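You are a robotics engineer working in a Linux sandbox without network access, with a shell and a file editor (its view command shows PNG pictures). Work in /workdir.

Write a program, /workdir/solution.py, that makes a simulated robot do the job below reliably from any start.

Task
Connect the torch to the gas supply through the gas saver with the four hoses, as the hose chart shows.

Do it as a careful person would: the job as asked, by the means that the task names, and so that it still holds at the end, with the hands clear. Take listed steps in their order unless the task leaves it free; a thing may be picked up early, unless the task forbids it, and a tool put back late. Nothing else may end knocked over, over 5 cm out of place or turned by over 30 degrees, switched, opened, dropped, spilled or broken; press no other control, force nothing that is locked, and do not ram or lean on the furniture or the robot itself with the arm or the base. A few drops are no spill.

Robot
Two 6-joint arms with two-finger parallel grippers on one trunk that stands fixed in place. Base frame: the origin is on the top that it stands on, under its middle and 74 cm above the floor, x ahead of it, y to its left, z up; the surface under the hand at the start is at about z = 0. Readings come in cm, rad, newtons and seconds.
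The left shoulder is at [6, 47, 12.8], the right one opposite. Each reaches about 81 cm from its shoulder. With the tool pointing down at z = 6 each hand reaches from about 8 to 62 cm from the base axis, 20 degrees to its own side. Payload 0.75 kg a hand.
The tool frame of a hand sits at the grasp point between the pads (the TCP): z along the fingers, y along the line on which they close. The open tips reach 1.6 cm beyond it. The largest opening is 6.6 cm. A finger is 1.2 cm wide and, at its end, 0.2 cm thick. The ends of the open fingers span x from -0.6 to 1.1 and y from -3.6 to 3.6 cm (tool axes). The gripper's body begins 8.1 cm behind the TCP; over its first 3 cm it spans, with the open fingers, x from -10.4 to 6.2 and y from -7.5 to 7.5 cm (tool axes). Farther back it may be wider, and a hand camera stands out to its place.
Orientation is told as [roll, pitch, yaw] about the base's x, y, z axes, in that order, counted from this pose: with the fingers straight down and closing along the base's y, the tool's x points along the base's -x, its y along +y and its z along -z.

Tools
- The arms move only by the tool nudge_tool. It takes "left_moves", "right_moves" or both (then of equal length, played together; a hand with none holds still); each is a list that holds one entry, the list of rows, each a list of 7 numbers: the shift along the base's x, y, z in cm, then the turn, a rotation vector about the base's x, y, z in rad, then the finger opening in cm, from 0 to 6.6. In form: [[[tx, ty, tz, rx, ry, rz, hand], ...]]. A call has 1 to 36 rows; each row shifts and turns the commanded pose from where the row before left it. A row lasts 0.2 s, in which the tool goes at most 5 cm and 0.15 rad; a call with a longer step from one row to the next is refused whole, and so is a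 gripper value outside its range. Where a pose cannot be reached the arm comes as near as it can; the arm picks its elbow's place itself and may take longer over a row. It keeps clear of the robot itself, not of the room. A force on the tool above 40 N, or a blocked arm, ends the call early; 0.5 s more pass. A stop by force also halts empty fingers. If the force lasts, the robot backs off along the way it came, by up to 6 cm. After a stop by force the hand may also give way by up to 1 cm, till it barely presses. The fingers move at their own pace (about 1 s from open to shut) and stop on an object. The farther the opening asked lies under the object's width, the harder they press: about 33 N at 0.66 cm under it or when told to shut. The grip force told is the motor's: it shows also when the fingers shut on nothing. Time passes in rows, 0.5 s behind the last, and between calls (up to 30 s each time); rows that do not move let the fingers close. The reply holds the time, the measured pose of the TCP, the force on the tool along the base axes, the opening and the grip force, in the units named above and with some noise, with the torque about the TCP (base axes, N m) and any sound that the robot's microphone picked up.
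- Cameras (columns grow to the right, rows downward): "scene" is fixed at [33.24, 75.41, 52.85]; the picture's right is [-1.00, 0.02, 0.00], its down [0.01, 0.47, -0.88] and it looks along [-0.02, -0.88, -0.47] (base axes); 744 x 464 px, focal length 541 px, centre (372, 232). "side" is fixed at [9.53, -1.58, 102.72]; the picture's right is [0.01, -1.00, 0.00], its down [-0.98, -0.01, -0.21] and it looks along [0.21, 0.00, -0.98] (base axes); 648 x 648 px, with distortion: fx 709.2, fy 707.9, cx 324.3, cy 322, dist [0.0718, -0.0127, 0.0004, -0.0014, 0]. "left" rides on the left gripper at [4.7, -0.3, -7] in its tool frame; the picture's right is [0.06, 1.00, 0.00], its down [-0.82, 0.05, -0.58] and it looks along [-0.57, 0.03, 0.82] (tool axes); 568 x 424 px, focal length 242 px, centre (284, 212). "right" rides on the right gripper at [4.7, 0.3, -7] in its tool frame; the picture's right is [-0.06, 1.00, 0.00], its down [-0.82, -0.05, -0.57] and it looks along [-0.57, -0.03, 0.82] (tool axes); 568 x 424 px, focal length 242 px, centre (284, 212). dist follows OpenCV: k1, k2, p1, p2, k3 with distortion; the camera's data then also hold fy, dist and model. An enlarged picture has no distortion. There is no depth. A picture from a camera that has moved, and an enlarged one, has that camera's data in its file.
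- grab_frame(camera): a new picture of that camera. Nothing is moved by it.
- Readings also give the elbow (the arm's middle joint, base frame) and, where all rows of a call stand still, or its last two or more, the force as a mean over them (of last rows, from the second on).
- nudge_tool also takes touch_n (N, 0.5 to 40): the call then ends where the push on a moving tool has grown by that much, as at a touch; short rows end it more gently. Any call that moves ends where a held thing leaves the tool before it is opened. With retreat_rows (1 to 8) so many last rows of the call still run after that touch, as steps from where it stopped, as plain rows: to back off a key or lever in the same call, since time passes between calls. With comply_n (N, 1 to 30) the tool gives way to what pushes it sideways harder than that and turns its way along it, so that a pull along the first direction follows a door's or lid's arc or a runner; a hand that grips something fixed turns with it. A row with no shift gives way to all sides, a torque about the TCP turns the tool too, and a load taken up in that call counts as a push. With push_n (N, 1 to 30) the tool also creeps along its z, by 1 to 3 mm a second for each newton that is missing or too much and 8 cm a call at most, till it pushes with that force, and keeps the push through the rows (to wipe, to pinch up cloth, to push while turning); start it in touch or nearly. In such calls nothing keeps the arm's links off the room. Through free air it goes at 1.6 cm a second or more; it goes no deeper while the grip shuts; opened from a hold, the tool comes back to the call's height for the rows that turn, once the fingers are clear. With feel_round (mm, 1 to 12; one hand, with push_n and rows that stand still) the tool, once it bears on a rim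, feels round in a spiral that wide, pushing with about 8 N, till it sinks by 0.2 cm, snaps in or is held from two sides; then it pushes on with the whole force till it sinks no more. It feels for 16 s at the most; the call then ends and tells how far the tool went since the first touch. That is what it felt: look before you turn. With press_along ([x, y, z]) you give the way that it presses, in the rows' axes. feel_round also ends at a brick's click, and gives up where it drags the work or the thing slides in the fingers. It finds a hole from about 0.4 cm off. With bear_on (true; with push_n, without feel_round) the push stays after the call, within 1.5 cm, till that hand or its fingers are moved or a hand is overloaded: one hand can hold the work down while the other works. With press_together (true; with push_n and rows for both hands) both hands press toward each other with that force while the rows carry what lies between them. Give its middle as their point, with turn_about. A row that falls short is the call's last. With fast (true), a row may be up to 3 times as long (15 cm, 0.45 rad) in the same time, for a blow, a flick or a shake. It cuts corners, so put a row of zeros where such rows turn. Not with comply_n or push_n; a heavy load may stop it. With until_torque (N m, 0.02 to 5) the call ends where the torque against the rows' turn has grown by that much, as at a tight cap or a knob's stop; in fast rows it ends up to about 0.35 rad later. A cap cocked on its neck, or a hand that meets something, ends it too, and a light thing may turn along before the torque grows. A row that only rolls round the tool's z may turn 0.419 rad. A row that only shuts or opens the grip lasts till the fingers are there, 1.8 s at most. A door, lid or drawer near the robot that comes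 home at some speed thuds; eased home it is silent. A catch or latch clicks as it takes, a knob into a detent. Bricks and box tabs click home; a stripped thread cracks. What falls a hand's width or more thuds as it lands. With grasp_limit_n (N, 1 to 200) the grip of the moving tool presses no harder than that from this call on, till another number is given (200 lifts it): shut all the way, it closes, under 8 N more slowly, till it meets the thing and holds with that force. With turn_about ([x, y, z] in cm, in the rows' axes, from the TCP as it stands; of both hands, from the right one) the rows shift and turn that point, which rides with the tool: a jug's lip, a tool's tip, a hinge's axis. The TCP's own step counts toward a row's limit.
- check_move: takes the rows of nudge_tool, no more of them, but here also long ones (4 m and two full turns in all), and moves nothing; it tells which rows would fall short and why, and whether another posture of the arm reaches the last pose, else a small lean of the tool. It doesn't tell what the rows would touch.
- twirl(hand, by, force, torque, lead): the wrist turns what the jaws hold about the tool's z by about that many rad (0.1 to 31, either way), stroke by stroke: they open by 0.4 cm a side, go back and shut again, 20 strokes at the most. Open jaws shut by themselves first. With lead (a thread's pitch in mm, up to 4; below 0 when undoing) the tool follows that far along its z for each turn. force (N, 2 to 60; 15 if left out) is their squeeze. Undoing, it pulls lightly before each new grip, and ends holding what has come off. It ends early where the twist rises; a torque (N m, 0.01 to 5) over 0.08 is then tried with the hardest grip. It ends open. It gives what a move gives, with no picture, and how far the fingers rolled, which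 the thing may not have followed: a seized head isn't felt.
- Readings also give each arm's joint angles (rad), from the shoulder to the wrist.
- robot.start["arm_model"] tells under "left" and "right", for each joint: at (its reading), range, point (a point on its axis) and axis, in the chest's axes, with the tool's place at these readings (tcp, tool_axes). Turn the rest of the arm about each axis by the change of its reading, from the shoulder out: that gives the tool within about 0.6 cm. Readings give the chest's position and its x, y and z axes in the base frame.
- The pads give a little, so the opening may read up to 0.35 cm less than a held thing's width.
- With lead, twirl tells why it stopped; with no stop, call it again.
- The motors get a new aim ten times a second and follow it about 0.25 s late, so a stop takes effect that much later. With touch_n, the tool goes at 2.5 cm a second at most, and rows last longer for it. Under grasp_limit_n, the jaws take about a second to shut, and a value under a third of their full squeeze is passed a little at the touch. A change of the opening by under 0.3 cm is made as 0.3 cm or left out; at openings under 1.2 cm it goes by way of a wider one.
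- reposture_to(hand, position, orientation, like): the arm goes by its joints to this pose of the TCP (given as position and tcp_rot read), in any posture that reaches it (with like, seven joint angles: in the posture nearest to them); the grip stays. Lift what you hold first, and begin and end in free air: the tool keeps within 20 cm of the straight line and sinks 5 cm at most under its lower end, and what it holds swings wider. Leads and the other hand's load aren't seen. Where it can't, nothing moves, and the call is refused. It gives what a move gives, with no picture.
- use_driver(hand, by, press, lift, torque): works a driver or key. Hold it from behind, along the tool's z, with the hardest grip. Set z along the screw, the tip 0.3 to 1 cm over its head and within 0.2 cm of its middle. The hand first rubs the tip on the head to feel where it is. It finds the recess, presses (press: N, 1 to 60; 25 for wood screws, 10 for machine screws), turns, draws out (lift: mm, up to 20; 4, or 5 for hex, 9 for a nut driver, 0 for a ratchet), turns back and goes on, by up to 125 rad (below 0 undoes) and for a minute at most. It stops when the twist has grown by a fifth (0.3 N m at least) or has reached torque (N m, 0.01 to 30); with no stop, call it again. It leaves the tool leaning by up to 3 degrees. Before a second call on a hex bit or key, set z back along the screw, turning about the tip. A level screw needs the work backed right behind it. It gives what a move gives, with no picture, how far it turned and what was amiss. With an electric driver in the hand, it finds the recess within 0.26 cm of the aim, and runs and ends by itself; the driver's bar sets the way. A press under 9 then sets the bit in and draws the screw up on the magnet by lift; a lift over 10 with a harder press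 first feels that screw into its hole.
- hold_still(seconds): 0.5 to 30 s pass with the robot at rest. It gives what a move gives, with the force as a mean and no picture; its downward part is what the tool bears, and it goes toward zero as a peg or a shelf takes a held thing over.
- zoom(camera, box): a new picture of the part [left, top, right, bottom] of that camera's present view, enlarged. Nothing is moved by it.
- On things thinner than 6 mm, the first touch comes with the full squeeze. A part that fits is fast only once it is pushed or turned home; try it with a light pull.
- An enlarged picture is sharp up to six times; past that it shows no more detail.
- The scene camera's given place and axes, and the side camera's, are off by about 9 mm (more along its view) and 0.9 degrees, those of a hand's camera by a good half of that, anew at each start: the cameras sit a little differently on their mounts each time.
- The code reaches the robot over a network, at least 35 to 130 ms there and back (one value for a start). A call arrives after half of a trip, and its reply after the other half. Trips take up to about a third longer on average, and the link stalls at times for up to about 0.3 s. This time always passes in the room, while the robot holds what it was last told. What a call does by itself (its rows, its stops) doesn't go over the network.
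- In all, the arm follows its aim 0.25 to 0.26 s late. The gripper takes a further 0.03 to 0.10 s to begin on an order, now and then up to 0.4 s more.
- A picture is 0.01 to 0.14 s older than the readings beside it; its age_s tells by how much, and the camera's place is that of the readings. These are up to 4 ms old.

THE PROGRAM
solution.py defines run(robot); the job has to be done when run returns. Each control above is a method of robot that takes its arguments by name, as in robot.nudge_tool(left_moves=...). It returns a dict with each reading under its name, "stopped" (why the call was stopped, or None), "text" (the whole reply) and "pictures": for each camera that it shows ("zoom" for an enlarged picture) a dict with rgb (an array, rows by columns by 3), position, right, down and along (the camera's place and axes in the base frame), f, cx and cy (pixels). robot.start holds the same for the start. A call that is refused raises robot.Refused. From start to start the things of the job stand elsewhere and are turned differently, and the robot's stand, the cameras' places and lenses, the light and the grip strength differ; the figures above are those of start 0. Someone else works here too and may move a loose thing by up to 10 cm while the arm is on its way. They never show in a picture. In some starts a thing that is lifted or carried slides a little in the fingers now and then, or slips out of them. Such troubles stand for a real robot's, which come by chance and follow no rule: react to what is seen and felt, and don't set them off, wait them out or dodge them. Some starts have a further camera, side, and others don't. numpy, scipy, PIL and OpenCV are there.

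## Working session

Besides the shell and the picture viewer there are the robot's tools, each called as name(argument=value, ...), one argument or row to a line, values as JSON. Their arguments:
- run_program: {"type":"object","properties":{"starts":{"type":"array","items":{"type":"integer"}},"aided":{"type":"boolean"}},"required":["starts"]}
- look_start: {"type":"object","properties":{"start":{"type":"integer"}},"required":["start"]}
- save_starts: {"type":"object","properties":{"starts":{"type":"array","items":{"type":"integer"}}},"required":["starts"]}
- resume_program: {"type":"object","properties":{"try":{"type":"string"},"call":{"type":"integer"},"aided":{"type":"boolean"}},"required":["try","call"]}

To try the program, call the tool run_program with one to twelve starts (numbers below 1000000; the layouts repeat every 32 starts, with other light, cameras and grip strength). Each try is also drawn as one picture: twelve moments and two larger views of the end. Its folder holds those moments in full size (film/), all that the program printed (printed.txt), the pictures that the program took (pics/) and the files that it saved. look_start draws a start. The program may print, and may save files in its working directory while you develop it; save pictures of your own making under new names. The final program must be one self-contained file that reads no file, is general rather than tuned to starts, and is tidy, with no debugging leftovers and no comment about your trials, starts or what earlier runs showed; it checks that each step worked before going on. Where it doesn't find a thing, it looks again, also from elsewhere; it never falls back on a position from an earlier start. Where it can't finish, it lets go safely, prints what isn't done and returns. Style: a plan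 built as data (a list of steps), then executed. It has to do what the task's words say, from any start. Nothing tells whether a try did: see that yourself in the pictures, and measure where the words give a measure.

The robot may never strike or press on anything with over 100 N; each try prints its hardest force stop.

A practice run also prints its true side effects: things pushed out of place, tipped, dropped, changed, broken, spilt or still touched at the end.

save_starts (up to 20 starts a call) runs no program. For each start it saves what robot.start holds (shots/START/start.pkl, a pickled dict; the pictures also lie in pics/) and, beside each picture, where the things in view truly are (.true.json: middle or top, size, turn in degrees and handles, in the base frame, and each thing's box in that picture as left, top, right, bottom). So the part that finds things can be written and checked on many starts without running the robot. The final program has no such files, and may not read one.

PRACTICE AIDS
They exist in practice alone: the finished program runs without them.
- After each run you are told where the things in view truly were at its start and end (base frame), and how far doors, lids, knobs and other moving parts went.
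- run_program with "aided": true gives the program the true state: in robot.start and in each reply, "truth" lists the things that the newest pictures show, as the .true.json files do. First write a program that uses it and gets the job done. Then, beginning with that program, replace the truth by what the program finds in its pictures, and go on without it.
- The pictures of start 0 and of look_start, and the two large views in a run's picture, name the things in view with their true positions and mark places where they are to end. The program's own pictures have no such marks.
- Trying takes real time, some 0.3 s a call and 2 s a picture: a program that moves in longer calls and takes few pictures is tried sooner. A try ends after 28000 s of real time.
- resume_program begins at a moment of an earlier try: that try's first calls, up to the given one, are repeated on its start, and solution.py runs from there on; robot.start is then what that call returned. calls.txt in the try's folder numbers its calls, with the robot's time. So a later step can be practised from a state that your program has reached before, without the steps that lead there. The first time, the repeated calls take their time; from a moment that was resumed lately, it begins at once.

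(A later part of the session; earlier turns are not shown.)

run_program(
  starts=[70428,73531,76625,79742,82840,85934,89050,92144,95250,98342,101445,104575],
)

```text
start 70428: the program ran to its end; ended at 782 s after 552 calls; force stops 0; side effects: none; picture: runs/035_start70428/film.png
truly, at the start (base frame, cm): blue hose middle [22.5, 23.5, 0.5]; blue hose plug middle [38.2, 32.8, 0.9], turned -106.0 degrees; blue hose plug middle [31.0, 7.3, 0.9], turned -106.0 degrees; red hose middle [21.5, 20.5, 0.5]; red hose plug middle [29.1, 29.4, 0.9], turned -79.0 degrees; red hose plug middle [32.0, 15.2, 0.9], turned -78.0 degrees; blue hose middle [27.9, -16.4, 0.5]; blue hose plug middle [40.2, -3.4, 0.9], turned -89.0 degrees; blue hose plug middle [40.8, -29.0, 0.9], turned -89.0 degrees; red hose middle [28.5, -5.1, 0.8]; red hose plug middle [38.2, 1.6, 0.9], turned -93.0 degrees; red hose plug middle [37.3, -12.9, 0.9], turned -93.0 degrees; hose chart middle [61.5, 4.3, 14.8], turned -89.0 degrees
truly, at the end (base frame, cm): blue hose middle [30.0, 21.3, 2.3]; blue hose plug middle [42.2, 34.5, 4.5], turned -90.0 degrees; blue hose plug middle [42.3, 8.1, 4.5], turned -91.0 degrees; red hose middle [33.0, 21.3, 3.7]; red hose plug middle [42.3, 28.5, 4.5], turned -90.0 degrees; red hose plug middle [42.3, 14.0, 4.5], turned -90.0 degrees; blue hose middle [30.0, -14.7, 2.3]; blue hose plug middle [42.3, -2.0, 4.5], turned -90.0 degrees; blue hose plug middle [42.3, -27.5, 4.5], turned -90.0 degrees; red hose middle [33.1, -15.3, 3.8]; red hose plug middle [42.3, -8.0, 4.5], turned -90.0 degrees; red hose plug middle [42.3, -22.5, 4.5], turned -90.0 degrees; scrap tray middle [28.0, 54.0, 1.5], turned -90.0 degrees
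The four hoses are connected and all plugs are latched.

start 73531: the program ran to its end; ended at 823 s after 584 calls; force stops 0; side effects: none; picture: runs/035_start73531/film.png
truly, at the start (base frame, cm): blue hose middle [22.7, 14.1, 0.5]; blue hose plug middle [32.4, 29.6, 0.9], turned -79.0 degrees; blue hose plug middle [37.5, 3.6, 0.9], turned -79.0 degrees; red hose middle [24.1, 17.3, 0.5]; red hose plug middle [34.3, 23.2, 0.9], turned -98.0 degrees; red hose plug middle [32.2, 8.8, 0.9], turned -98.0 degrees; blue hose middle [24.5, -19.1, 0.5]; blue hose plug middle [38.2, -7.7, 0.9], turned -96.0 degrees; blue hose plug middle [35.7, -33.1, 0.9], turned -96.0 degrees; red hose middle [26.1, -9.7, 0.8]; red hose plug middle [35.2, -1.9, 0.9], turned -86.0 degrees; red hose plug middle [35.4, -16.4, 0.9], turned -85.0 degrees; hose chart middle [59.9, 1.2, 14.8], turned -93.0 degrees
truly, at the end (base frame, cm): blue hose middle [29.9, 16.3, 2.3]; blue hose plug middle [42.2, 29.5, 4.5], turned -90.0 degrees; blue hose plug middle [42.2, 3.1, 4.5], turned -91.0 degrees; red hose middle [33.1, 16.2, 3.6]; red hose plug middle [42.3, 23.5, 4.5], turned -89.0 degrees; red hose plug middle [42.2, 9.0, 4.5], turned -90.0 degrees; blue hose middle [30.1, -19.7, 2.3]; blue hose plug middle [42.3, -7.0, 4.5], turned -89.0 degrees; blue hose plug middle [42.3, -32.5, 4.5], turned -90.0 degrees; red hose middle [33.0, -20.2, 3.9]; red hose plug middle [42.3, -13.0, 4.5], turned -90.0 degrees; red hose plug middle [42.3, -27.5, 4.5], turned -90.0 degrees; scrap tray middle [28.0, 49.0, 1.5], turned -90.0 degrees
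The four hoses are connected and all plugs are latched.

start 76625: the program ran to its end; ended at 824 s after 558 calls; force stops 0; side effects: none; picture: runs/035_start76625/film.png
truly, at the start (base frame, cm): blue hose middle [15.0, 1.9, 0.5]; blue hose plug middle [23.3, 19.5, 0.9], turned -67.0 degrees; blue hose plug middle [30.4, -8.4, 0.9], turned -77.0 degrees; red hose middle [20.3, 9.9, 0.5]; red hose plug middle [31.9, 12.6, 0.9], turned -113.0 degrees; red hose plug middle [25.6, -0.4, 0.9], turned -115.0 degrees; blue hose middle [20.2, -25.6, 0.5]; blue hose plug middle [35.5, -16.3, 0.9], turned -104.0 degrees; blue hose plug middle [29.1, -41.0, 0.9], turned -104.0 degrees; red hose middle [27.8, -32.7, 0.5]; red hose plug middle [32.6, -22.0, 0.9], turned -62.0 degrees; red hose plug middle [39.3, -34.8, 0.9], turned -62.0 degrees; brown diaphragm middle [36.0, 50.0, 0.9], turned -90.0 degrees; scrap tray middle [28.0, 39.0, 1.5], turned -90.0 degrees; new diaphragm middle [19.0, 50.0, 0.9], turned -90.0 degrees; leaflet middle [56.8, 67.0, 13.3], turned -90.0 degrees
truly, at the end (base frame, cm): blue hose middle [30.0, 6.2, 2.3]; blue hose plug middle [42.3, 19.5, 4.5], turned -91.0 degrees; blue hose plug middle [42.3, -7.0, 4.5], turned -89.0 degrees; red hose middle [33.1, 6.3, 3.6]; red hose plug middle [42.3, 13.5, 4.5], turned -91.0 degrees; red hose plug middle [42.2, -1.0, 4.5], turned -90.0 degrees; blue hose middle [30.1, -29.8, 2.3]; blue hose plug middle [42.3, -17.0, 4.5], turned -90.0 degrees; blue hose plug middle [42.3, -42.5, 4.5], turned -90.0 degrees; red hose middle [33.0, -30.2, 3.6]; red hose plug middle [42.3, -23.0, 4.5], turned -90.0 degrees; red hose plug middle [42.2, -37.5, 4.5], turned -90.0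 degrees; scrap tray middle [28.0, 39.0, 1.5], turned -90.0 degrees; brown diaphragm middle [36.0, 50.0, 0.9], turned -90.0 degrees; new diaphragm middle [19.0, 50.0, 0.9], turned -90.0 degrees; hose chart middle [61.4, -11.5, 14.8], turned -86.0 degrees
The four hoses are connected and all plugs are latched.

start 79742: the program ran to its end; ended at 860 s after 575 calls; force stops 0; side effects: none; picture: runs/035_start79742/film.png
truly, at the start (base frame, cm): blue hose middle [31.9, 8.1, 0.5]; blue hose plug middle [46.1, 19.5, 0.9], turned -98.0 degrees; blue hose plug middle [42.5, -6.8, 0.9], turned -98.0 degrees; red hose middle [32.5, 12.1, 0.5]; red hose plug middle [44.2, 12.4, 0.9], turned -127.0 degrees; red hose plug middle [35.6, 0.8, 0.9], turned -126.0 degrees; blue hose middle [26.6, -27.5, 0.5]; blue hose plug middle [41.7, -17.9, 0.9], turned -103.0 degrees; blue hose plug middle [35.9, -42.8, 0.9], turned -103.0 degrees; red hose middle [35.7, -35.1, 1.0]; red hose plug middle [44.9, -28.6, 0.9], turned -90.0 degrees; red hose plug middle [45.0, -43.1, 0.9], turned -90.0 degrees; new diaphragm middle [24.0, 50.0, 0.9], turned -90.0 degrees; scrap tray middle [33.0, 39.0, 1.5], turned -90.0 degrees; brown diaphragm middle [41.0, 50.0, 0.9], turned -90.0 degrees; leaflet middle [61.8, 67.0, 13.3], turned -90.0 degrees
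truly, at the end (base frame, cm): blue hose middle [35.0, 6.2, 2.3]; blue hose plug middle [47.3, 19.5, 4.5], turned -90.0 degrees; blue hose plug middle [47.2, -7.0, 4.5], turned -89.0 degrees; red hose middle [38.0, 6.3, 3.8]; red hose plug middle [47.3, 13.5, 4.5], turned -91.0 degrees; red hose plug middle [47.3, -1.0, 4.5], turned -89.0 degrees; blue hose middle [35.1, -29.8, 2.3]; blue hose plug middle [47.3, -17.0, 4.5], turned -90.0 degrees; blue hose plug middle [47.3, -42.5, 4.5], turned -90.0 degrees; red hose middle [38.0, -29.7, 4.3]; red hose plug middle [47.3, -23.0, 4.5], turned -90.0 degrees; red hose plug middle [47.3, -37.5, 4.5], turned -90.0 degrees; scrap tray middle [33.0, 39.0, 1.5], turned -90.0 degrees; new diaphragm middle [24.0, 50.0, 0.9], turned -90.0 degrees; brown diaphragm middle [41.0, 50.0, 0.9], turned -90.0 degrees; hose chart middle [66.2, -12.4, 14.8], turned -86.0 degrees
Could not yet plug a hose into the blue socket of the supply: its plug had to be drawn clear first.
The four hoses are connected and all plugs are latched.

start 82840: the program ran to its end; ended at 889 s after 605 calls; force stops 0; side effects: none; picture: runs/035_start82840/film.png
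truly, at the start (base frame, cm): blue hose middle [23.5, 20.7, 0.5]; blue hose plug middle [34.8, 33.6, 0.9], turned -85.0 degrees; blue hose plug middle [37.2, 7.2, 0.9], turned -85.0 degrees; red hose middle [36.5, 22.7, 0.5]; red hose plug middle [42.2, 33.0, 0.9], turned -67.0 degrees; red hose plug middle [47.8, 19.6, 0.9], turned -67.0 degrees; blue hose middle [17.3, -8.5, 0.5]; blue hose plug middle [23.6, 8.2, 0.9], turned -66.0 degrees; blue hose plug middle [33.9, -15.1, 0.9], turned -66.0 degrees; red hose middle [39.0, -15.8, 0.5]; red hose plug middle [42.2, -5.1, 0.9], turned -60.0 degrees; red hose plug middle [49.5, -17.6, 0.9], turned -60.0 degrees; hose chart middle [66.8, 4.3, 14.8], turned -89.0 degrees
truly, at the end (base frame, cm): blue hose middle [35.1, 22.5, 2.2]; blue hose plug middle [47.3, 34.5, 4.5], turned -90.0 degrees; blue hose plug middle [47.3, 8.0, 4.5], turned -91.0 degrees; red hose middle [38.0, 21.3, 3.6]; red hose plug middle [47.2, 28.5, 4.5], turned -90.0 degrees; red hose plug middle [47.3, 14.0, 4.5], turned -90.0 degrees; blue hose middle [35.1, -14.7, 2.3]; blue hose plug middle [47.3, -2.0, 4.5], turned -89.0 degrees; blue hose plug middle [47.3, -27.5, 4.5], turned -90.0 degrees; red hose middle [39.0, -15.6, 3.9]; red hose plug middle [47.3, -8.0, 4.5], turned -90.0 degrees; red hose plug middle [47.3, -22.5, 4.5], turned -89.0 degrees; scrap tray middle [33.0, 54.0, 1.5], turned -90.0 degrees
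Could not yet plug a hose into the red socket of the gas saver IN: its plug had to be drawn clear first.
Could not yet plug a hose into the red socket of the torch: its plug had to be drawn clear first.
The four hoses are connected and all plugs are latched.

start 85934: the program ran to its end; ended at 774 s after 547 calls; force stops 0; side effects: none; picture: runs/035_start85934/film.png
truly, at the start (base frame, cm): blue hose middle [29.7, 19.7, 0.5]; blue hose plug middle [42.0, 33.8, 0.9], turned -82.0 degrees; blue hose plug middle [42.6, 8.6, 0.9], turned -79.0 degrees; red hose middle [30.7, 18.2, 0.5]; red hose plug middle [38.9, 26.6, 0.9], turned -82.0 degrees; red hose plug middle [40.8, 12.0, 0.9], turned -83.0 degrees; blue hose middle [25.0, -11.3, 0.5]; blue hose plug middle [41.0, -3.3, 0.9], turned -109.0 degrees; blue hose plug middle [32.7, -27.4, 0.9], turned -110.0 degrees; red hose middle [23.5, -5.0, 0.8]; red hose plug middle [31.1, 4.0, 0.9], turned -77.0 degrees; red hose plug middle [34.0, -10.2, 0.9], turned -78.0 degrees; hose chart middle [66.6, 0.9, 14.8], turned -89.0 degrees
truly, at the end (base frame, cm): blue hose middle [35.0, 21.4, 2.3]; blue hose plug middle [47.2, 34.5, 4.5], turned -90.0 degrees; blue hose plug middle [47.3, 8.0, 4.5], turned -91.0 degrees; red hose middle [38.0, 21.1, 3.8]; red hose plug middle [47.3, 28.5, 4.5], turned -90.0 degrees; red hose plug middle [47.3, 14.0, 4.5], turned -90.0 degrees; blue hose middle [35.0, -14.8, 2.3]; blue hose plug middle [47.2, -2.0, 4.5], turned -89.0 degrees; blue hose plug middle [47.3, -27.5, 4.5], turned -90.0 degrees; red hose middle [38.1, -15.3, 3.5]; red hose plug middle [47.3, -8.0, 4.5], turned -90.0 degrees; red hose plug middle [47.3, -22.5, 4.5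], turned -90.0 degrees; scrap tray middle [33.0, 54.0, 1.5], turned -90.0 degrees
The four hoses are connected and all plugs are latched.

start 89050: the program ran to its end; ended at 984 s after 670 calls; force stops 0; side effects: none; picture: runs/035_start89050/film.png
truly, at the start (base frame, cm): blue hose middle [22.0, 18.9, 0.5]; blue hose plug middle [34.7, 32.1, 0.9], turned -90.0 degrees; blue hose plug middle [34.5, 5.6, 0.9], turned -90.0 degrees; red hose middle [30.9, 19.9, 0.5]; red hose plug middle [40.7, 26.3, 0.9], turned -95.0 degrees; red hose plug middle [39.5, 11.9, 0.9], turned -95.0 degrees; blue hose middle [22.7, -18.6, 0.7]; blue hose plug middle [32.2, -2.5, 1.0], turned -72.0 degrees; blue hose plug middle [37.1, -28.1, 0.9], turned -73.0 degrees; red hose middle [29.1, -8.1, 0.5]; red hose plug middle [37.8, -0.2, 0.9], turned -86.0 degrees; red hose plug middle [38.9, -14.7, 0.9], turned -86.0 degrees; hose chart middle [60.7, 7.4, 14.8], turned -94.0 degrees
truly, at the end (base frame, cm): blue hose middle [30.0, 21.3, 2.3]; blue hose plug middle [42.3, 34.5, 4.5], turned -90.0 degrees; blue hose plug middle [42.3, 8.1, 4.5], turned -91.0 degrees; red hose middle [33.0, 21.3, 3.7]; red hose plug middle [42.3, 28.5, 4.5], turned -90.0 degrees; red hose plug middle [42.3, 14.0, 4.5], turned -90.0 degrees; blue hose middle [30.1, -14.7, 2.3]; blue hose plug middle [42.3, -2.0, 4.5], turned -89.0 degrees; blue hose plug middle [42.3, -27.5, 4.5], turned -90.0 degrees; red hose middle [33.1, -15.3, 3.5]; red hose plug middle [42.3, -8.0, 4.5], turned -89.0 degrees; red hose plug middle [42.3, -22.5, 4.5], turned -90.0 degrees; scrap tray middle [28.0, 54.0, 1.5], turned -90.0 degrees; hose chart middle [60.7, 7.4, 14.8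], turned -94.0 degrees
Could not yet plug a hose into the red socket of the supply: its plug had to be drawn clear first.
Could not yet plug a hose into the blue socket of the gas saver OUT: its plug had to be drawn clear first.
Could not yet plug a hose into the red socket of the gas saver OUT: its plug had to be drawn clear first.
The four hoses are connected and all plugs are latched.

start 92144: the program ran to its end; ended at 854 s after 562 calls; force stops 0; side effects: none; picture: runs/035_start92144/film.png
truly, at the start (base frame, cm): blue hose middle [26.3, 19.9, 0.5]; blue hose plug middle [35.7, 35.5, 0.9], turned -77.0 degrees; blue hose plug middle [41.5, 9.7, 0.9], turned -78.0 degrees; red hose middle [27.9, 7.8, 0.8]; red hose plug middle [36.3, 15.6, 0.9], turned -84.0 degrees; red hose plug middle [37.7, 3.9, 0.9], turned -70.0 degrees; blue hose middle [24.7, -12.8, 0.5]; blue hose plug middle [38.9, -1.9, 0.9], turned -98.0 degrees; blue hose plug middle [35.3, -27.1, 0.9], turned -98.0 degrees; red hose middle [41.2, -16.2, 0.5]; red hose plug middle [53.0, -16.0, 0.9], turned -127.0 degrees; red hose plug middle [44.3, -27.6, 0.9], turned -127.0 degrees; hose chart middle [67.2, 2.8, 14.8], turned -92.0 degrees; scrap tray middle [33.0, 54.0, 1.5], turned -90.0 degrees
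truly, at the end (base frame, cm): blue hose middle [35.0, 21.3, 2.3]; blue hose plug middle [47.3, 34.5, 4.5], turned -90.0 degrees; blue hose plug middle [47.3, 8.1, 4.5], turned -91.0 degrees; red hose middle [38.0, 21.4, 3.7]; red hose plug middle [47.3, 28.5, 4.5], turned -90.0 degrees; red hose plug middle [47.3, 14.1, 4.5], turned -91.0 degrees; blue hose middle [35.0, -14.8, 2.3]; blue hose plug middle [47.3, -2.0, 4.5], turned -89.0 degrees; blue hose plug middle [47.3, -27.5, 4.5], turned -89.0 degrees; red hose middle [38.1, -15.3, 3.7]; red hose plug middle [47.3, -8.0, 4.5], turned -89.0 degrees; red hose plug middle [47.3, -22.5, 4.5], turned -90.0 degrees; scrap tray middle [33.0, 54.0, 1.5], turned -90.0 degrees
The four hoses are connected and all plugs are latched.

start 95250: the program ran to its end; ended at 942 s after 660 calls; force stops 0; side effects: none; picture: runs/035_start95250/film.png
truly, at the start (base frame, cm): blue hose middle [27.6, 20.0, 0.5]; blue hose plug middle [43.9, 28.1, 0.9], turned -110.0 degrees; blue hose plug middle [34.8, 3.2, 0.9], turned -110.0 degrees; red hose middle [33.6, 12.3, 0.5]; red hose plug middle [39.8, 22.3, 0.9], turned -70.0 degrees; red hose plug middle [44.8, 8.7, 0.9], turned -70.0 degrees; blue hose middle [24.0, -18.7, 0.7]; blue hose plug middle [38.5, -8.5, 1.0], turned -99.0 degrees; blue hose plug middle [34.5, -32.8, 0.9], turned -98.0 degrees; red hose middle [34.2, -12.7, 0.5]; red hose plug middle [40.5, -2.8, 0.9], turned -71.0 degrees; red hose plug middle [45.3, -16.5, 0.9], turned -71.0 degrees; hose chart middle [65.3, -2.4, 14.8], turned -85.0 degrees; scrap tray middle [33.0, 49.0, 1.5], turned -90.0 degrees
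truly, at the end (base frame, cm): blue hose middle [35.0, 16.2, 2.3]; blue hose plug middle [47.3, 29.5, 4.5], turned -89.0 degrees; blue hose plug middle [47.3, 3.0, 4.5], turned -91.0 degrees; red hose middle [38.0, 16.2, 3.7]; red hose plug middle [47.3, 23.5, 4.5], turned -90.0 degrees; red hose plug middle [47.3, 9.0, 4.5], turned -90.0 degrees; blue hose middle [35.0, -19.8, 2.2]; blue hose plug middle [47.2, -7.0, 4.5], turned -89.0 degrees; blue hose plug middle [47.3, -32.5, 4.5], turned -90.0 degrees; red hose middle [38.1, -20.3, 3.6]; red hose plug middle [47.3, -13.0, 4.5], turned -90.0 degrees; red hose plug middle [47.3, -27.5, 4.5], turned -90.0 degrees; scrap tray middle [33.0, 49.0, 1.5], turned -90.0 degrees; new diaphragm middle [24.0, 60.0, 0.9], turned -90.0 degrees; brown diaphragm middle [41.0, 60.0, 0.9], turned -90.0 degrees
Could not yet plug a hose into the blue socket of the supply: its plug had to be drawn clear first.
Could not yet plug a hose into the red socket of the gas saver OUT: its plug had to be drawn clear first.
The four hoses are connected and all plugs are latched.

start 98342: the program ran to its end; ended at 768 s after 547 calls; force stops 0; side effects: none; picture: runs/035_start98342/film.png
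truly, at the start (base frame, cm): blue hose middle [23.0, 24.0, 0.5]; blue hose plug middle [36.3, 36.5, 0.9], turned -93.0 degrees; blue hose plug middle [34.9, 10.1, 0.9], turned -93.0 degrees; red hose middle [17.7, 8.7, 0.8]; red hose plug middle [25.2, 17.9, 1.0], turned -75.0 degrees; red hose plug middle [28.2, 4.7, 0.9], turned -71.0 degrees; blue hose middle [17.4, -11.5, 0.5]; blue hose plug middle [32.5, -1.8, 0.9], turned -103.0 degrees; blue hose plug middle [26.8, -26.7, 0.9], turned -103.0 degrees; red hose middle [23.4, -19.9, 0.5]; red hose plug middle [30.1, -11.3, 0.9], turned -71.0 degrees; red hose plug middle [34.8, -25.0, 0.9], turned -71.0 degrees; hose chart middle [60.1, 1.5, 14.8], turned -85.0 degrees
truly, at the end (base frame, cm): blue hose middle [30.0, 21.3, 2.3]; blue hose plug middle [42.3, 34.5, 4.5], turned -90.0 degrees; blue hose plug middle [42.3, 8.0, 4.5], turned -91.0 degrees; red hose middle [33.0, 21.4, 3.9]; red hose plug middle [42.3, 28.5, 4.5], turned -90.0 degrees; red hose plug middle [42.3, 14.0, 4.5], turned -91.0 degrees; blue hose middle [30.0, -14.7, 2.3]; blue hose plug middle [42.2, -2.0, 4.5], turned -90.0 degrees; blue hose plug middle [42.3, -27.5, 4.5], turned -90.0 degrees; red hose middle [33.1, -14.1, 3.6]; red hose plug middle [42.3, -8.0, 4.5], turned -90.0 degrees; red hose plug middle [42.3, -22.5, 4.5], turned -90.0 degrees; scrap tray middle [28.0, 54.0, 1.5], turned -90.0 degrees
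The four hoses are connected and all plugs are latched.

start 101445: the program ran to its end; ended at 893 s after 628 calls; force stops 0; side effects: none; picture: runs/035_start101445/film.png
truly, at the start (base frame, cm): blue hose middle [22.0, 11.8, 0.5]; blue hose plug middle [32.9, 26.4, 0.9], turned -83.0 degrees; blue hose plug middle [36.0, 0.1, 0.9], turned -83.0 degrees; red hose middle [32.0, 11.5, 0.5]; red hose plug middle [38.6, 21.2, 0.9], turned -72.0 degrees; red hose plug middle [43.1, 7.4, 0.9], turned -72.0 degrees; blue hose middle [27.6, -16.1, 0.7]; blue hose plug middle [41.2, -6.8, 0.9], turned -107.0 degrees; blue hose plug middle [38.9, -29.8, 0.9], turned -97.0 degrees; red hose middle [34.1, -29.1, 0.5]; red hose plug middle [39.8, -18.7, 0.9], turned -65.0 degrees; red hose plug middle [45.4, -31.9, 0.9], turned -66.0 degrees; hose chart middle [65.6, -0.5, 14.8], turned -92.0 degrees
truly, at the end (base frame, cm): blue hose middle [35.0, 16.2, 2.3]; blue hose plug middle [47.3, 29.5, 4.5], turned -90.0 degrees; blue hose plug middle [47.3, 3.0, 4.5], turned -90.0 degrees; red hose middle [38.1, 16.2, 3.7]; red hose plug middle [47.3, 23.5, 4.5], turned -90.0 degrees; red hose plug middle [47.3, 9.0, 4.5], turned -90.0 degrees; blue hose middle [35.1, -19.8, 2.2]; blue hose plug middle [47.3, -7.0, 4.5], turned -90.0 degrees; blue hose plug middle [47.3, -32.5, 4.5], turned -89.0 degrees; red hose middle [38.1, -20.2, 3.7]; red hose plug middle [47.3, -13.0, 4.5], turned -89.0 degrees; red hose plug middle [47.3, -27.5, 4.5], turned -90.0 degrees; scrap tray middle [33.0, 49.0, 1.5], turned -90.0 degrees; brown diaphragm middle [41.0, 60.0, 0.9], turned -90.0 degrees
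Could not yet plug a hose into the blue socket of the torch: its plug had to be drawn clear first.
Could not yet plug a hose into the red socket of the torch: its plug had to be drawn clear first.
The four hoses are connected and all plugs are latched.

start 104575: the program ran to its end; ended at 831 s after 555 calls; force stops 0; side effects: none; picture: runs/035_start104575/film.png
truly, at the start (base frame, cm): blue hose middle [28.4, 10.0, 0.9]; blue hose plug middle [40.9, 24.2, 0.9], turned -82.0 degrees; blue hose plug middle [41.0, -2.2, 0.9], turned -85.0 degrees; red hose middle [26.5, 6.2, 0.5]; red hose plug middle [32.2, 16.3, 0.9], turned -67.0 degrees; red hose plug middle [37.6, 3.9, 0.9], turned -62.0 degrees; blue hose middle [30.5, -23.4, 0.5]; blue hose plug middle [44.8, -12.7, 0.9], turned -99.0 degrees; blue hose plug middle [40.9, -37.8, 0.9], turned -98.0 degrees; red hose middle [25.0, -23.3, 1.3]; red hose plug middle [35.0, -17.9, 0.9], turned -99.0 degrees; red hose plug middle [33.7, -30.5, 0.9], turned -90.0 degrees; hose chart middle [66.7, -4.2, 14.8], turned -91.0 degrees; scrap tray middle [33.0, 44.0, 1.5], turned -90.0 degrees
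truly, at the end (base frame, cm): blue hose middle [35.0, 11.3, 2.3]; blue hose plug middle [47.3, 24.5, 4.5], turned -90.0 degrees; blue hose plug middle [47.3, -2.0, 4.5], turned -89.0 degrees; red hose middle [38.1, 11.3, 3.6]; red hose plug middle [47.3, 18.5, 4.5], turned -90.0 degrees; red hose plug middle [47.3, 4.0, 4.5], turned -90.0 degrees; blue hose middle [35.0, -24.8, 2.3]; blue hose plug middle [47.3, -12.0, 4.5], turned -89.0 degrees; blue hose plug middle [47.3, -37.5, 4.5], turned -90.0 degrees; red hose middle [38.1, -25.2, 3.4]; red hose plug middle [47.3, -18.0, 4.5], turned -89.0 degrees; red hose plug middle [47.3, -32.5, 4.5], turned -90.0 degrees; scrap tray middle [33.0, 44.0, 1.5], turned -90.0 degrees; brown diaphragm middle [41.0, 55.0, 0.9], turned -90.0 degrees
The four hoses are connected and all plugs are latched.
```

run_program(
  starts=[128023,130877,133718,136563,139396,142255,145113,147945,150792,153632],
)

```text
start 128023: the program ran to its end; ended at 795 s after 571 calls; force stops 0; side effects: none; picture: runs/036_start128023/film.png
truly, at the start (base frame, cm): blue hose middle [17.6, 15.3, 0.5]; blue hose plug middle [28.3, 30.1, 0.9], turned -82.0 degrees; blue hose plug middle [31.8, 3.8, 0.9], turned -82.0 degrees; red hose middle [31.1, 19.3, 0.5]; red hose plug middle [40.1, 26.9, 0.9], turned -88.0 degrees; red hose plug middle [40.6, 12.4, 0.9], turned -88.0 degrees; blue hose middle [23.6, -18.4, 0.5]; blue hose plug middle [38.0, -7.8, 0.9], turned -99.0 degrees; blue hose plug middle [34.0, -33.0, 0.9], turned -99.0 degrees; red hose middle [27.0, -19.7, 0.5]; red hose plug middle [36.1, -12.2, 0.9], turned -89.0 degrees; red hose plug middle [36.4, -26.7, 0.9], turned -89.0 degrees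; hose chart middle [61.4, -2.9, 14.8], turned -89.0 degrees; scrap tray middle [28.0, 49.0, 1.5], turned -90.0 degrees
truly, at the end (base frame, cm): blue hose middle [30.0, 16.5, 2.3]; blue hose plug middle [42.3, 29.5, 4.5], turned -90.0 degrees; blue hose plug middle [42.3, 3.0, 4.5], turned -91.0 degrees; red hose middle [33.0, 16.4, 3.8]; red hose plug middle [42.3, 23.5, 4.5], turned -90.0 degrees; red hose plug middle [42.3, 9.0, 4.5], turned -91.0 degrees; blue hose middle [30.1, -19.8, 2.3]; blue hose plug middle [42.3, -7.0, 4.5], turned -90.0 degrees; blue hose plug middle [42.3, -32.5, 4.5], turned -90.0 degrees; red hose middle [33.1, -20.2, 3.7]; red hose plug middle [42.3, -13.0, 4.5], turned -90.0 degrees; red hose plug middle [42.3, -27.5, 4.5], turned -90.0 degrees; scrap tray middle [28.0, 49.0, 1.5], turned -90.0 degrees; brown diaphragm middle [36.0, 60.0, 0.9], turned -90.0 degrees
Could not yet plug a hose into the red socket of the supply: its plug had to be drawn clear first.
The four hoses are connected and all plugs are latched.

start 130877: the program ran to its end; ended at 806 s after 554 calls; force stops 0; side effects: none; picture: runs/036_start130877/film.png
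truly, at the start (base frame, cm): blue hose middle [23.3, 20.8, 0.5]; blue hose plug middle [34.7, 34.5, 0.9], turned -90.0 degrees; blue hose plug middle [36.8, 8.1, 0.9], turned -86.0 degrees; red hose middle [25.0, 27.2, 0.5]; red hose plug middle [36.8, 27.2, 0.9], turned -129.0 degrees; red hose plug middle [27.8, 15.8, 0.9], turned -126.0 degrees; blue hose middle [22.3, -14.7, 0.5]; blue hose plug middle [34.9, -1.9, 0.9], turned -90.0 degrees; blue hose plug middle [34.8, -27.4, 0.9], turned -90.0 degrees; red hose middle [22.6, -8.0, 0.8]; red hose plug middle [25.9, 3.2, 0.9], turned -55.0 degrees; red hose plug middle [34.4, -8.5, 0.9], turned -55.0 degrees; hose chart middle [61.3, 6.0, 14.8], turned -91.0 degrees
truly, at the end (base frame, cm): blue hose middle [30.0, 21.3, 2.3]; blue hose plug middle [42.2, 34.5, 4.5], turned -90.0 degrees; blue hose plug middle [42.2, 8.1, 4.5], turned -91.0 degrees; red hose middle [33.1, 21.3, 3.6]; red hose plug middle [42.3, 28.5, 4.5], turned -90.0 degrees; red hose plug middle [42.3, 14.0, 4.5], turned -90.0 degrees; blue hose middle [30.0, -14.7, 2.3]; blue hose plug middle [42.3, -2.0, 4.5], turned -89.0 degrees; blue hose plug middle [42.3, -27.5, 4.5], turned -90.0 degrees; red hose middle [33.1, -15.3, 3.7]; red hose plug middle [42.3, -8.0, 4.5], turned -89.0 degrees; red hose plug middle [42.3, -22.5, 4.5], turned -90.0 degrees; scrap tray middle [28.0, 54.0, 1.5], turned -90.0 degrees; hose chart middle [61.3, 6.0, 14.8], turned -91.0 degrees
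The four hoses are connected and all plugs are latched.

start 133718: the program ran to its end; ended at 800 s after 538 calls; force stops 0; side effects: none; picture: runs/036_start133718/film.png
truly, at the start (base frame, cm): blue hose middle [28.2, 19.2, 0.5]; blue hose plug middle [37.0, 35.1, 0.9], turned -75.0 degrees; blue hose plug middle [43.7, 9.5, 0.9], turned -75.0 degrees; red hose middle [27.6, 23.7, 0.5]; red hose plug middle [39.2, 25.8, 0.9], turned -118.0 degrees; red hose plug middle [32.4, 13.0, 0.9], turned -118.0 degrees; blue hose middle [26.3, -16.9, 0.5]; blue hose plug middle [35.7, -1.7, 0.9], turned -77.0 degrees; blue hose plug middle [41.3, -26.6, 0.9], turned -77.0 degrees; red hose middle [33.6, -15.1, 0.5]; red hose plug middle [42.2, -7.1, 0.9], turned -85.0 degrees; red hose plug middle [43.5, -21.5, 0.9], turned -85.0 degrees; hose chart middle [68.1, 8.0, 14.8], turned -90.0 degrees; scrap tray middle [33.0, 54.0, 1.5], turned -90.0 degrees
truly, at the end (base frame, cm): blue hose middle [35.0, 21.3, 2.3]; blue hose plug middle [47.2, 34.5, 4.5], turned -90.0 degrees; blue hose plug middle [47.3, 8.0, 4.5], turned -91.0 degrees; red hose middle [38.1, 21.3, 3.8]; red hose plug middle [47.3, 28.5, 4.5], turned -90.0 degrees; red hose plug middle [47.3, 14.0, 4.5], turned -90.0 degrees; blue hose middle [35.1, -14.7, 2.3]; blue hose plug middle [47.3, -2.0, 4.5], turned -90.0 degrees; blue hose plug middle [47.3, -27.5, 4.5], turned -90.0 degrees; red hose middle [38.1, -15.2, 3.6]; red hose plug middle [47.2, -8.0, 4.5], turned -90.0 degrees; red hose plug middle [47.3, -22.5, 4.5], turned -90.0 degrees; scrap tray middle [33.0, 54.0, 1.5], turned -90.0 degrees
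The four hoses are connected and all plugs are latched.

start 136563: the program ran to its end; ended at 796 s after 562 calls; force stops 0; side effects: none; picture: runs/036_start136563/film.png
truly, at the start (base frame, cm): blue hose middle [22.9, 13.6, 0.5]; blue hose plug middle [31.0, 29.4, 0.9], turned -79.0 degrees; blue hose plug middle [38.9, 4.1, 0.9], turned -73.0 degrees; red hose middle [23.5, 20.7, 0.5]; red hose plug middle [35.2, 22.1, 0.9], turned -122.0 degrees; red hose plug middle [27.5, 9.7, 0.9], turned -120.0 degrees; blue hose middle [14.9, -16.4, 0.5]; blue hose plug middle [28.6, -4.8, 0.9], turned -95.0 degrees; blue hose plug middle [26.2, -30.2, 0.9], turned -95.0 degrees; red hose middle [31.5, -21.6, 0.5]; red hose plug middle [35.5, -10.5, 0.9], turned -57.0 degrees; red hose plug middle [43.3, -22.7, 0.9], turned -57.0 degrees; hose chart middle [62.6, -5.6, 14.8], turned -91.0 degrees
truly, at the end (base frame, cm): blue hose middle [30.0, 16.3, 2.3]; blue hose plug middle [42.3, 29.5, 4.5], turned -90.0 degrees; blue hose plug middle [42.3, 3.0, 4.5], turned -90.0 degrees; red hose middle [33.1, 16.2, 3.7]; red hose plug middle [42.3, 23.5, 4.5], turned -90.0 degrees; red hose plug middle [42.3, 9.0, 4.5], turned -90.0 degrees; blue hose middle [30.0, -19.8, 2.3]; blue hose plug middle [42.2, -7.0, 4.5], turned -89.0 degrees; blue hose plug middle [42.3, -32.5, 4.5], turned -89.0 degrees; red hose middle [33.0, -20.2, 3.7]; red hose plug middle [42.3, -13.0, 4.5], turned -90.0 degrees; red hose plug middle [42.3, -27.5, 4.5], turned -90.0 degrees; scrap tray middle [28.0, 49.0, 1.5], turned -90.0 degrees; brown diaphragm middle [36.0, 60.0, 0.9], turned -90.0 degrees
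Could not yet plug a hose into the red socket of the torch: its plug had to be drawn clear first.
The four hoses are connected and all plugs are latched.

start 139396: the program ran to its end; ended at 832 s after 597 calls; force stops 0; side effects: none; picture: runs/036_start139396/film.png
truly, at the start (base frame, cm): blue hose middle [19.1, 20.9, 0.7]; blue hose plug middle [30.0, 35.1, 0.9], turned -85.0 degrees; blue hose plug middle [33.3, 9.1, 0.9], turned -86.0 degrees; red hose middle [28.2, 9.7, 0.5]; red hose plug middle [37.1, 17.3, 0.9], turned -87.0 degrees; red hose plug middle [37.8, 2.8, 0.9], turned -88.0 degrees; blue hose middle [24.5, -11.4, 0.5]; blue hose plug middle [40.1, -2.1, 0.9], turned -101.0 degrees; blue hose plug middle [33.4, -26.3, 0.9], turned -102.0 degrees; red hose middle [24.3, -10.7, 0.5]; red hose plug middle [35.4, -8.0, 0.9], turned -117.0 degrees; red hose plug middle [30.0, -21.5, 0.9], turned -118.0 degrees; hose chart middle [62.5, 4.3, 14.8], turned -91.0 degrees; scrap tray middle [28.0, 54.0, 1.5], turned -90.0 degrees
truly, at the end (base frame, cm): blue hose middle [30.0, 21.3, 2.3]; blue hose plug middle [42.3, 34.5, 4.5], turned -90.0 degrees; blue hose plug middle [42.2, 8.0, 4.5], turned -91.0 degrees; red hose middle [33.0, 21.3, 3.7]; red hose plug middle [42.3, 28.5, 4.5], turned -90.0 degrees; red hose plug middle [42.3, 14.0, 4.5], turned -91.0 degrees; blue hose middle [30.0, -14.8, 2.3]; blue hose plug middle [42.3, -2.0, 4.5], turned -89.0 degrees; blue hose plug middle [42.3, -27.5, 4.5], turned -90.0 degrees; red hose middle [33.1, -15.3, 3.6]; red hose plug middle [42.2, -8.0, 4.5], turned -89.0 degrees; red hose plug middle [42.3, -22.5, 4.5], turned -89.0 degrees; scrap tray middle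 [28.0, 54.0, 1.5], turned -90.0 degrees
Not done: see a hose run from the blue socket of the supply to the blue socket of the gas saver IN.

start 142255: the program ran to its end; ended at 813 s after 571 calls; force stops 0; side effects: none; picture: runs/036_start142255/film.png
truly, at the start (base frame, cm): blue hose middle [23.2, 13.7, 0.5]; blue hose plug middle [35.5, 27.2, 0.9], turned -89.0 degrees; blue hose plug middle [36.0, 0.7, 0.9], turned -89.0 degrees; red hose middle [28.4, 15.7, 0.5]; red hose plug middle [39.1, 20.6, 0.9], turned -103.0 degrees; red hose plug middle [35.8, 6.5, 0.9], turned -103.0 degrees; blue hose middle [21.2, -21.1, 0.5]; blue hose plug middle [31.6, -6.6, 0.9], turned -81.0 degrees; blue hose plug middle [35.6, -31.8, 0.9], turned -81.0 degrees; red hose middle [27.7, -16.7, 0.5]; red hose plug middle [37.9, -10.9, 0.9], turned -98.0 degrees; red hose plug middle [35.8, -25.3, 0.9], turned -98.0 degrees; hose chart middle [66.5, 1.2, 14.8], turned -89.0 degrees
truly, at the end (base frame, cm): blue hose middle [35.0, 16.3, 2.3]; blue hose plug middle [47.3, 29.5, 4.5], turned -90.0 degrees; blue hose plug middle [47.3, 3.0, 4.5], turned -91.0 degrees; red hose middle [38.0, 16.2, 3.7]; red hose plug middle [47.3, 23.5, 4.5], turned -90.0 degrees; red hose plug middle [47.3, 9.0, 4.5], turned -90.0 degrees; blue hose middle [35.0, -19.6, 2.3]; blue hose plug middle [47.2, -7.0, 4.5], turned -90.0 degrees; blue hose plug middle [47.3, -32.5, 4.5], turned -90.0 degrees; red hose middle [38.1, -20.2, 3.5]; red hose plug middle [47.3, -13.0, 4.5], turned -90.0 degrees; red hose plug middle [47.3, -27.5, 4.5], turned -90.0 degrees; scrap tray middle [33.0, 49.0, 1.5], turned -90.0 degrees; brown diaphragm middle [41.0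, 60.0, 0.9], turned -90.0 degrees
The four hoses are connected and all plugs are latched.

start 145113: the program ran to its end; ended at 950 s after 614 calls; force stops 0; side effects: none; picture: runs/036_start145113/film.png
truly, at the start (base frame, cm): blue hose middle [20.7, 10.3, 0.5]; blue hose plug middle [33.4, 23.5, 0.9], turned -90.0 degrees; blue hose plug middle [33.2, -3.0, 0.9], turned -90.0 degrees; red hose middle [35.1, 14.3, 0.5]; red hose plug middle [44.6, 21.3, 0.9], turned -92.0 degrees; red hose plug middle [44.2, 6.8, 0.9], turned -91.0 degrees; blue hose middle [36.3, -21.5, 0.5]; blue hose plug middle [42.5, -5.5, 0.9], turned -70.0 degrees; blue hose plug middle [51.2, -29.5, 0.9], turned -70.0 degrees; red hose middle [19.6, -16.1, 0.5]; red hose plug middle [27.2, -7.2, 0.9], turned -78.0 degrees; red hose plug middle [30.1, -21.4, 0.9], turned -78.0 degrees; hose chart middle [67.0, -5.8, 14.8], turned -89.0 degrees
truly, at the end (base frame, cm): blue hose middle [35.0, 11.3, 2.3]; blue hose plug middle [47.3, 24.5, 4.5], turned -90.0 degrees; blue hose plug middle [47.3, -2.0, 4.5], turned -89.0 degrees; red hose middle [38.1, 11.3, 3.5]; red hose plug middle [47.3, 18.5, 4.5], turned -90.0 degrees; red hose plug middle [47.3, 4.0, 4.5], turned -91.0 degrees; blue hose middle [36.6, -24.3, 3.0]; blue hose plug middle [47.3, -12.0, 4.5], turned -90.0 degrees; blue hose plug middle [47.3, -37.5, 4.5], turned -90.0 degrees; red hose middle [38.1, -25.4, 3.2]; red hose plug middle [47.3, -18.0, 4.5], turned -90.0 degrees; red hose plug middle [47.3, -32.5, 4.5], turned -90.0 degrees; scrap tray middle [33.0, 44.0, 1.5], turned -90.0 degrees; brown diaphragm middle [41.0, 55.0, 0.9], turned -90.0 degrees
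Could not yet plug a hose into the red socket of the supply: its plug had to be drawn clear first.
Could not yet plug a hose into the blue socket of the torch: its plug had to be drawn clear first.
Could not yet plug a hose into the red socket of the gas saver OUT: its plug had to be drawn clear first.
The four hoses are connected and all plugs are latched.

start 147945: the program ran to its end; ended at 812 s after 557 calls; force stops 0; side effects: none; picture: runs/036_start147945/film.png
truly, at the start (base frame, cm): blue hose middle [23.6, -1.1, 0.5]; blue hose plug middle [28.3, 16.5, 0.9], turned -62.0 degrees; blue hose plug middle [41.0, -6.8, 0.9], turned -62.0 degrees; red hose middle [33.2, 6.6, 0.5]; red hose plug middle [42.2, 14.2, 0.9], turned -88.0 degrees; red hose plug middle [42.7, -0.3, 0.9], turned -88.0 degrees; blue hose middle [30.6, -30.0, 0.5]; blue hose plug middle [43.5, -17.6, 0.9], turned -91.0 degrees; blue hose plug middle [42.7, -43.1, 0.9], turned -92.0 degrees; red hose middle [25.3, -21.6, 0.9]; red hose plug middle [33.9, -14.1, 0.9], turned -88.0 degrees; red hose plug middle [35.3, -28.0, 0.9], turned -87.0 degrees; hose chart middle [66.5, -14.4, 14.8], turned -86.0 degrees; scrap tray middle [33.0, 39.0, 1.5], turned -90.0 degrees
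truly, at the end (base frame, cm): blue hose middle [35.0, 6.2, 2.3]; blue hose plug middle [47.3, 19.5, 4.5], turned -90.0 degrees; blue hose plug middle [47.3, -7.0, 4.5], turned -89.0 degrees; red hose middle [38.0, 6.3, 3.8]; red hose plug middle [47.3, 13.5, 4.5], turned -90.0 degrees; red hose plug middle [47.2, -1.1, 4.5], turned -89.0 degrees; blue hose middle [35.0, -29.8, 2.3]; blue hose plug middle [47.3, -17.0, 4.5], turned -89.0 degrees; blue hose plug middle [47.3, -42.5, 4.5], turned -90.0 degrees; red hose middle [38.0, -30.3, 3.8]; red hose plug middle [47.3, -23.0, 4.5], turned -90.0 degrees; red hose plug middle [47.3, -37.5, 4.5], turned -90.0 degrees; scrap tray middle [33.0, 39.0, 1.5], turned -90.0 degrees; new diaphragm middle [24.0, 50.0, 0.9], turned -90.0 degrees; brown diaphragm middle [41.0, 50.0, 0.9], turned -90.0 degrees
The four hoses are connected and all plugs are latched.

start 150792: the program ran to its end; ended at 992 s after 676 calls; force stops 0; side effects: none; picture: runs/036_start150792/film.png
truly, at the start (base frame, cm): blue hose middle [24.8, 19.7, 0.7]; blue hose plug middle [40.0, 30.3, 0.9], turned -98.0 degrees; blue hose plug middle [34.1, 3.5, 0.9], turned -106.0 degrees; red hose middle [22.7, 15.5, 0.8]; red hose plug middle [30.5, 24.5, 0.9], turned -76.0 degrees; red hose plug middle [32.9, 10.8, 0.9], turned -74.0 degrees; blue hose middle [22.7, -23.8, 0.5]; blue hose plug middle [32.6, -8.9, 0.9], turned -79.0 degrees; blue hose plug middle [37.5, -33.9, 0.9], turned -79.0 degrees; red hose middle [29.5, -16.3, 1.3]; red hose plug middle [40.0, -9.8, 0.9], turned -100.0 degrees; red hose plug middle [37.5, -24.1, 0.9], turned -100.0 degrees; hose chart middle [61.2, -7.5, 14.8], turned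 -89.0 degrees
truly, at the end (base frame, cm): blue hose middle [30.0, 16.3, 2.3]; blue hose plug middle [42.3, 29.5, 4.5], turned -90.0 degrees; blue hose plug middle [42.2, 3.1, 4.5], turned -91.0 degrees; red hose middle [33.0, 16.4, 3.7]; red hose plug middle [42.3, 23.5, 4.5], turned -90.0 degrees; red hose plug middle [42.3, 9.0, 4.5], turned -90.0 degrees; blue hose middle [30.0, -19.8, 2.3]; blue hose plug middle [42.3, -7.0, 4.5], turned -89.0 degrees; blue hose plug middle [42.3, -32.5, 4.5], turned -90.0 degrees; red hose middle [33.1, -21.1, 4.6]; red hose plug middle [42.3, -13.0, 4.5], turned -90.0 degrees; red hose plug middle [42.3, -27.5, 4.5], turned -90.0 degrees; scrap tray middle [28.0, 49.0, 1.5], turned -90.0 degrees; brown diaphragm middle [36.0, 60.0, 0.9], turned -90.0 degrees; hose chart middle [61.2, -7.5, 14.8], turned -89.0 degrees
Could not yet plug a hose into the blue socket of the supply: its plug had to be drawn clear first.
Could not yet plug a hose into the blue socket of the gas saver IN: its plug had to be drawn clear first.
Could not yet plug a hose into the blue socket of the gas saver IN: its plug had to be drawn clear first.
The four hoses are connected and all plugs are latched.

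start 153632: the program ran to its end; ended at 814 s after 567 calls; force stops 0; side effects: none; picture: runs/036_start153632/film.png
truly, at the start (base frame, cm): blue hose middle [17.5, 11.0, 0.5]; blue hose plug middle [26.2, 27.1, 0.9], turned -75.0 degrees; blue hose plug middle [33.0, 1.4, 0.9], turned -75.0 degrees; red hose middle [31.1, 18.5, 0.5]; red hose plug middle [39.6, 26.6, 0.9], turned -85.0 degrees; red hose plug middle [41.0, 12.2, 0.9], turned -84.0 degrees; blue hose middle [23.9, -25.8, 0.7]; blue hose plug middle [30.7, -8.9, 0.9], turned -63.0 degrees; blue hose plug middle [40.0, -32.1, 0.9], turned -64.0 degrees; red hose middle [18.7, -11.9, 0.5]; red hose plug middle [27.6, -3.3, 0.9], turned -79.0 degrees; red hose plug middle [28.1, -17.6, 0.9], turned -78.0 degrees; hose chart middle [61.2, -5.8, 14.8], turned -89.0 degrees
truly, at the end (base frame, cm): blue hose middle [30.0, 16.3, 2.3]; blue hose plug middle [42.3, 29.5, 4.5], turned -90.0 degrees; blue hose plug middle [42.2, 3.1, 4.5], turned -91.0 degrees; red hose middle [33.1, 16.3, 3.6]; red hose plug middle [42.3, 23.5, 4.5], turned -90.0 degrees; red hose plug middle [42.3, 9.0, 4.5], turned -90.0 degrees; blue hose middle [31.5, -19.1, 2.9]; blue hose plug middle [42.3, -7.0, 4.5], turned -90.0 degrees; blue hose plug middle [42.3, -32.5, 4.5], turned -90.0 degrees; red hose middle [33.1, -20.2, 3.3]; red hose plug middle [42.3, -13.0, 4.5], turned -90.0 degrees; red hose plug middle [42.3, -27.5, 4.5], turned -90.0 degrees; scrap tray middle [28.0, 49.0, 1.5], turned -90.0 degrees; hose chart middle [61.2, -5.8, 14.8], turned -89.0 degrees
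Could not yet plug a hose into the red socket of the supply: its plug had to be drawn clear first.
The four hoses are connected and all plugs are latched.
```

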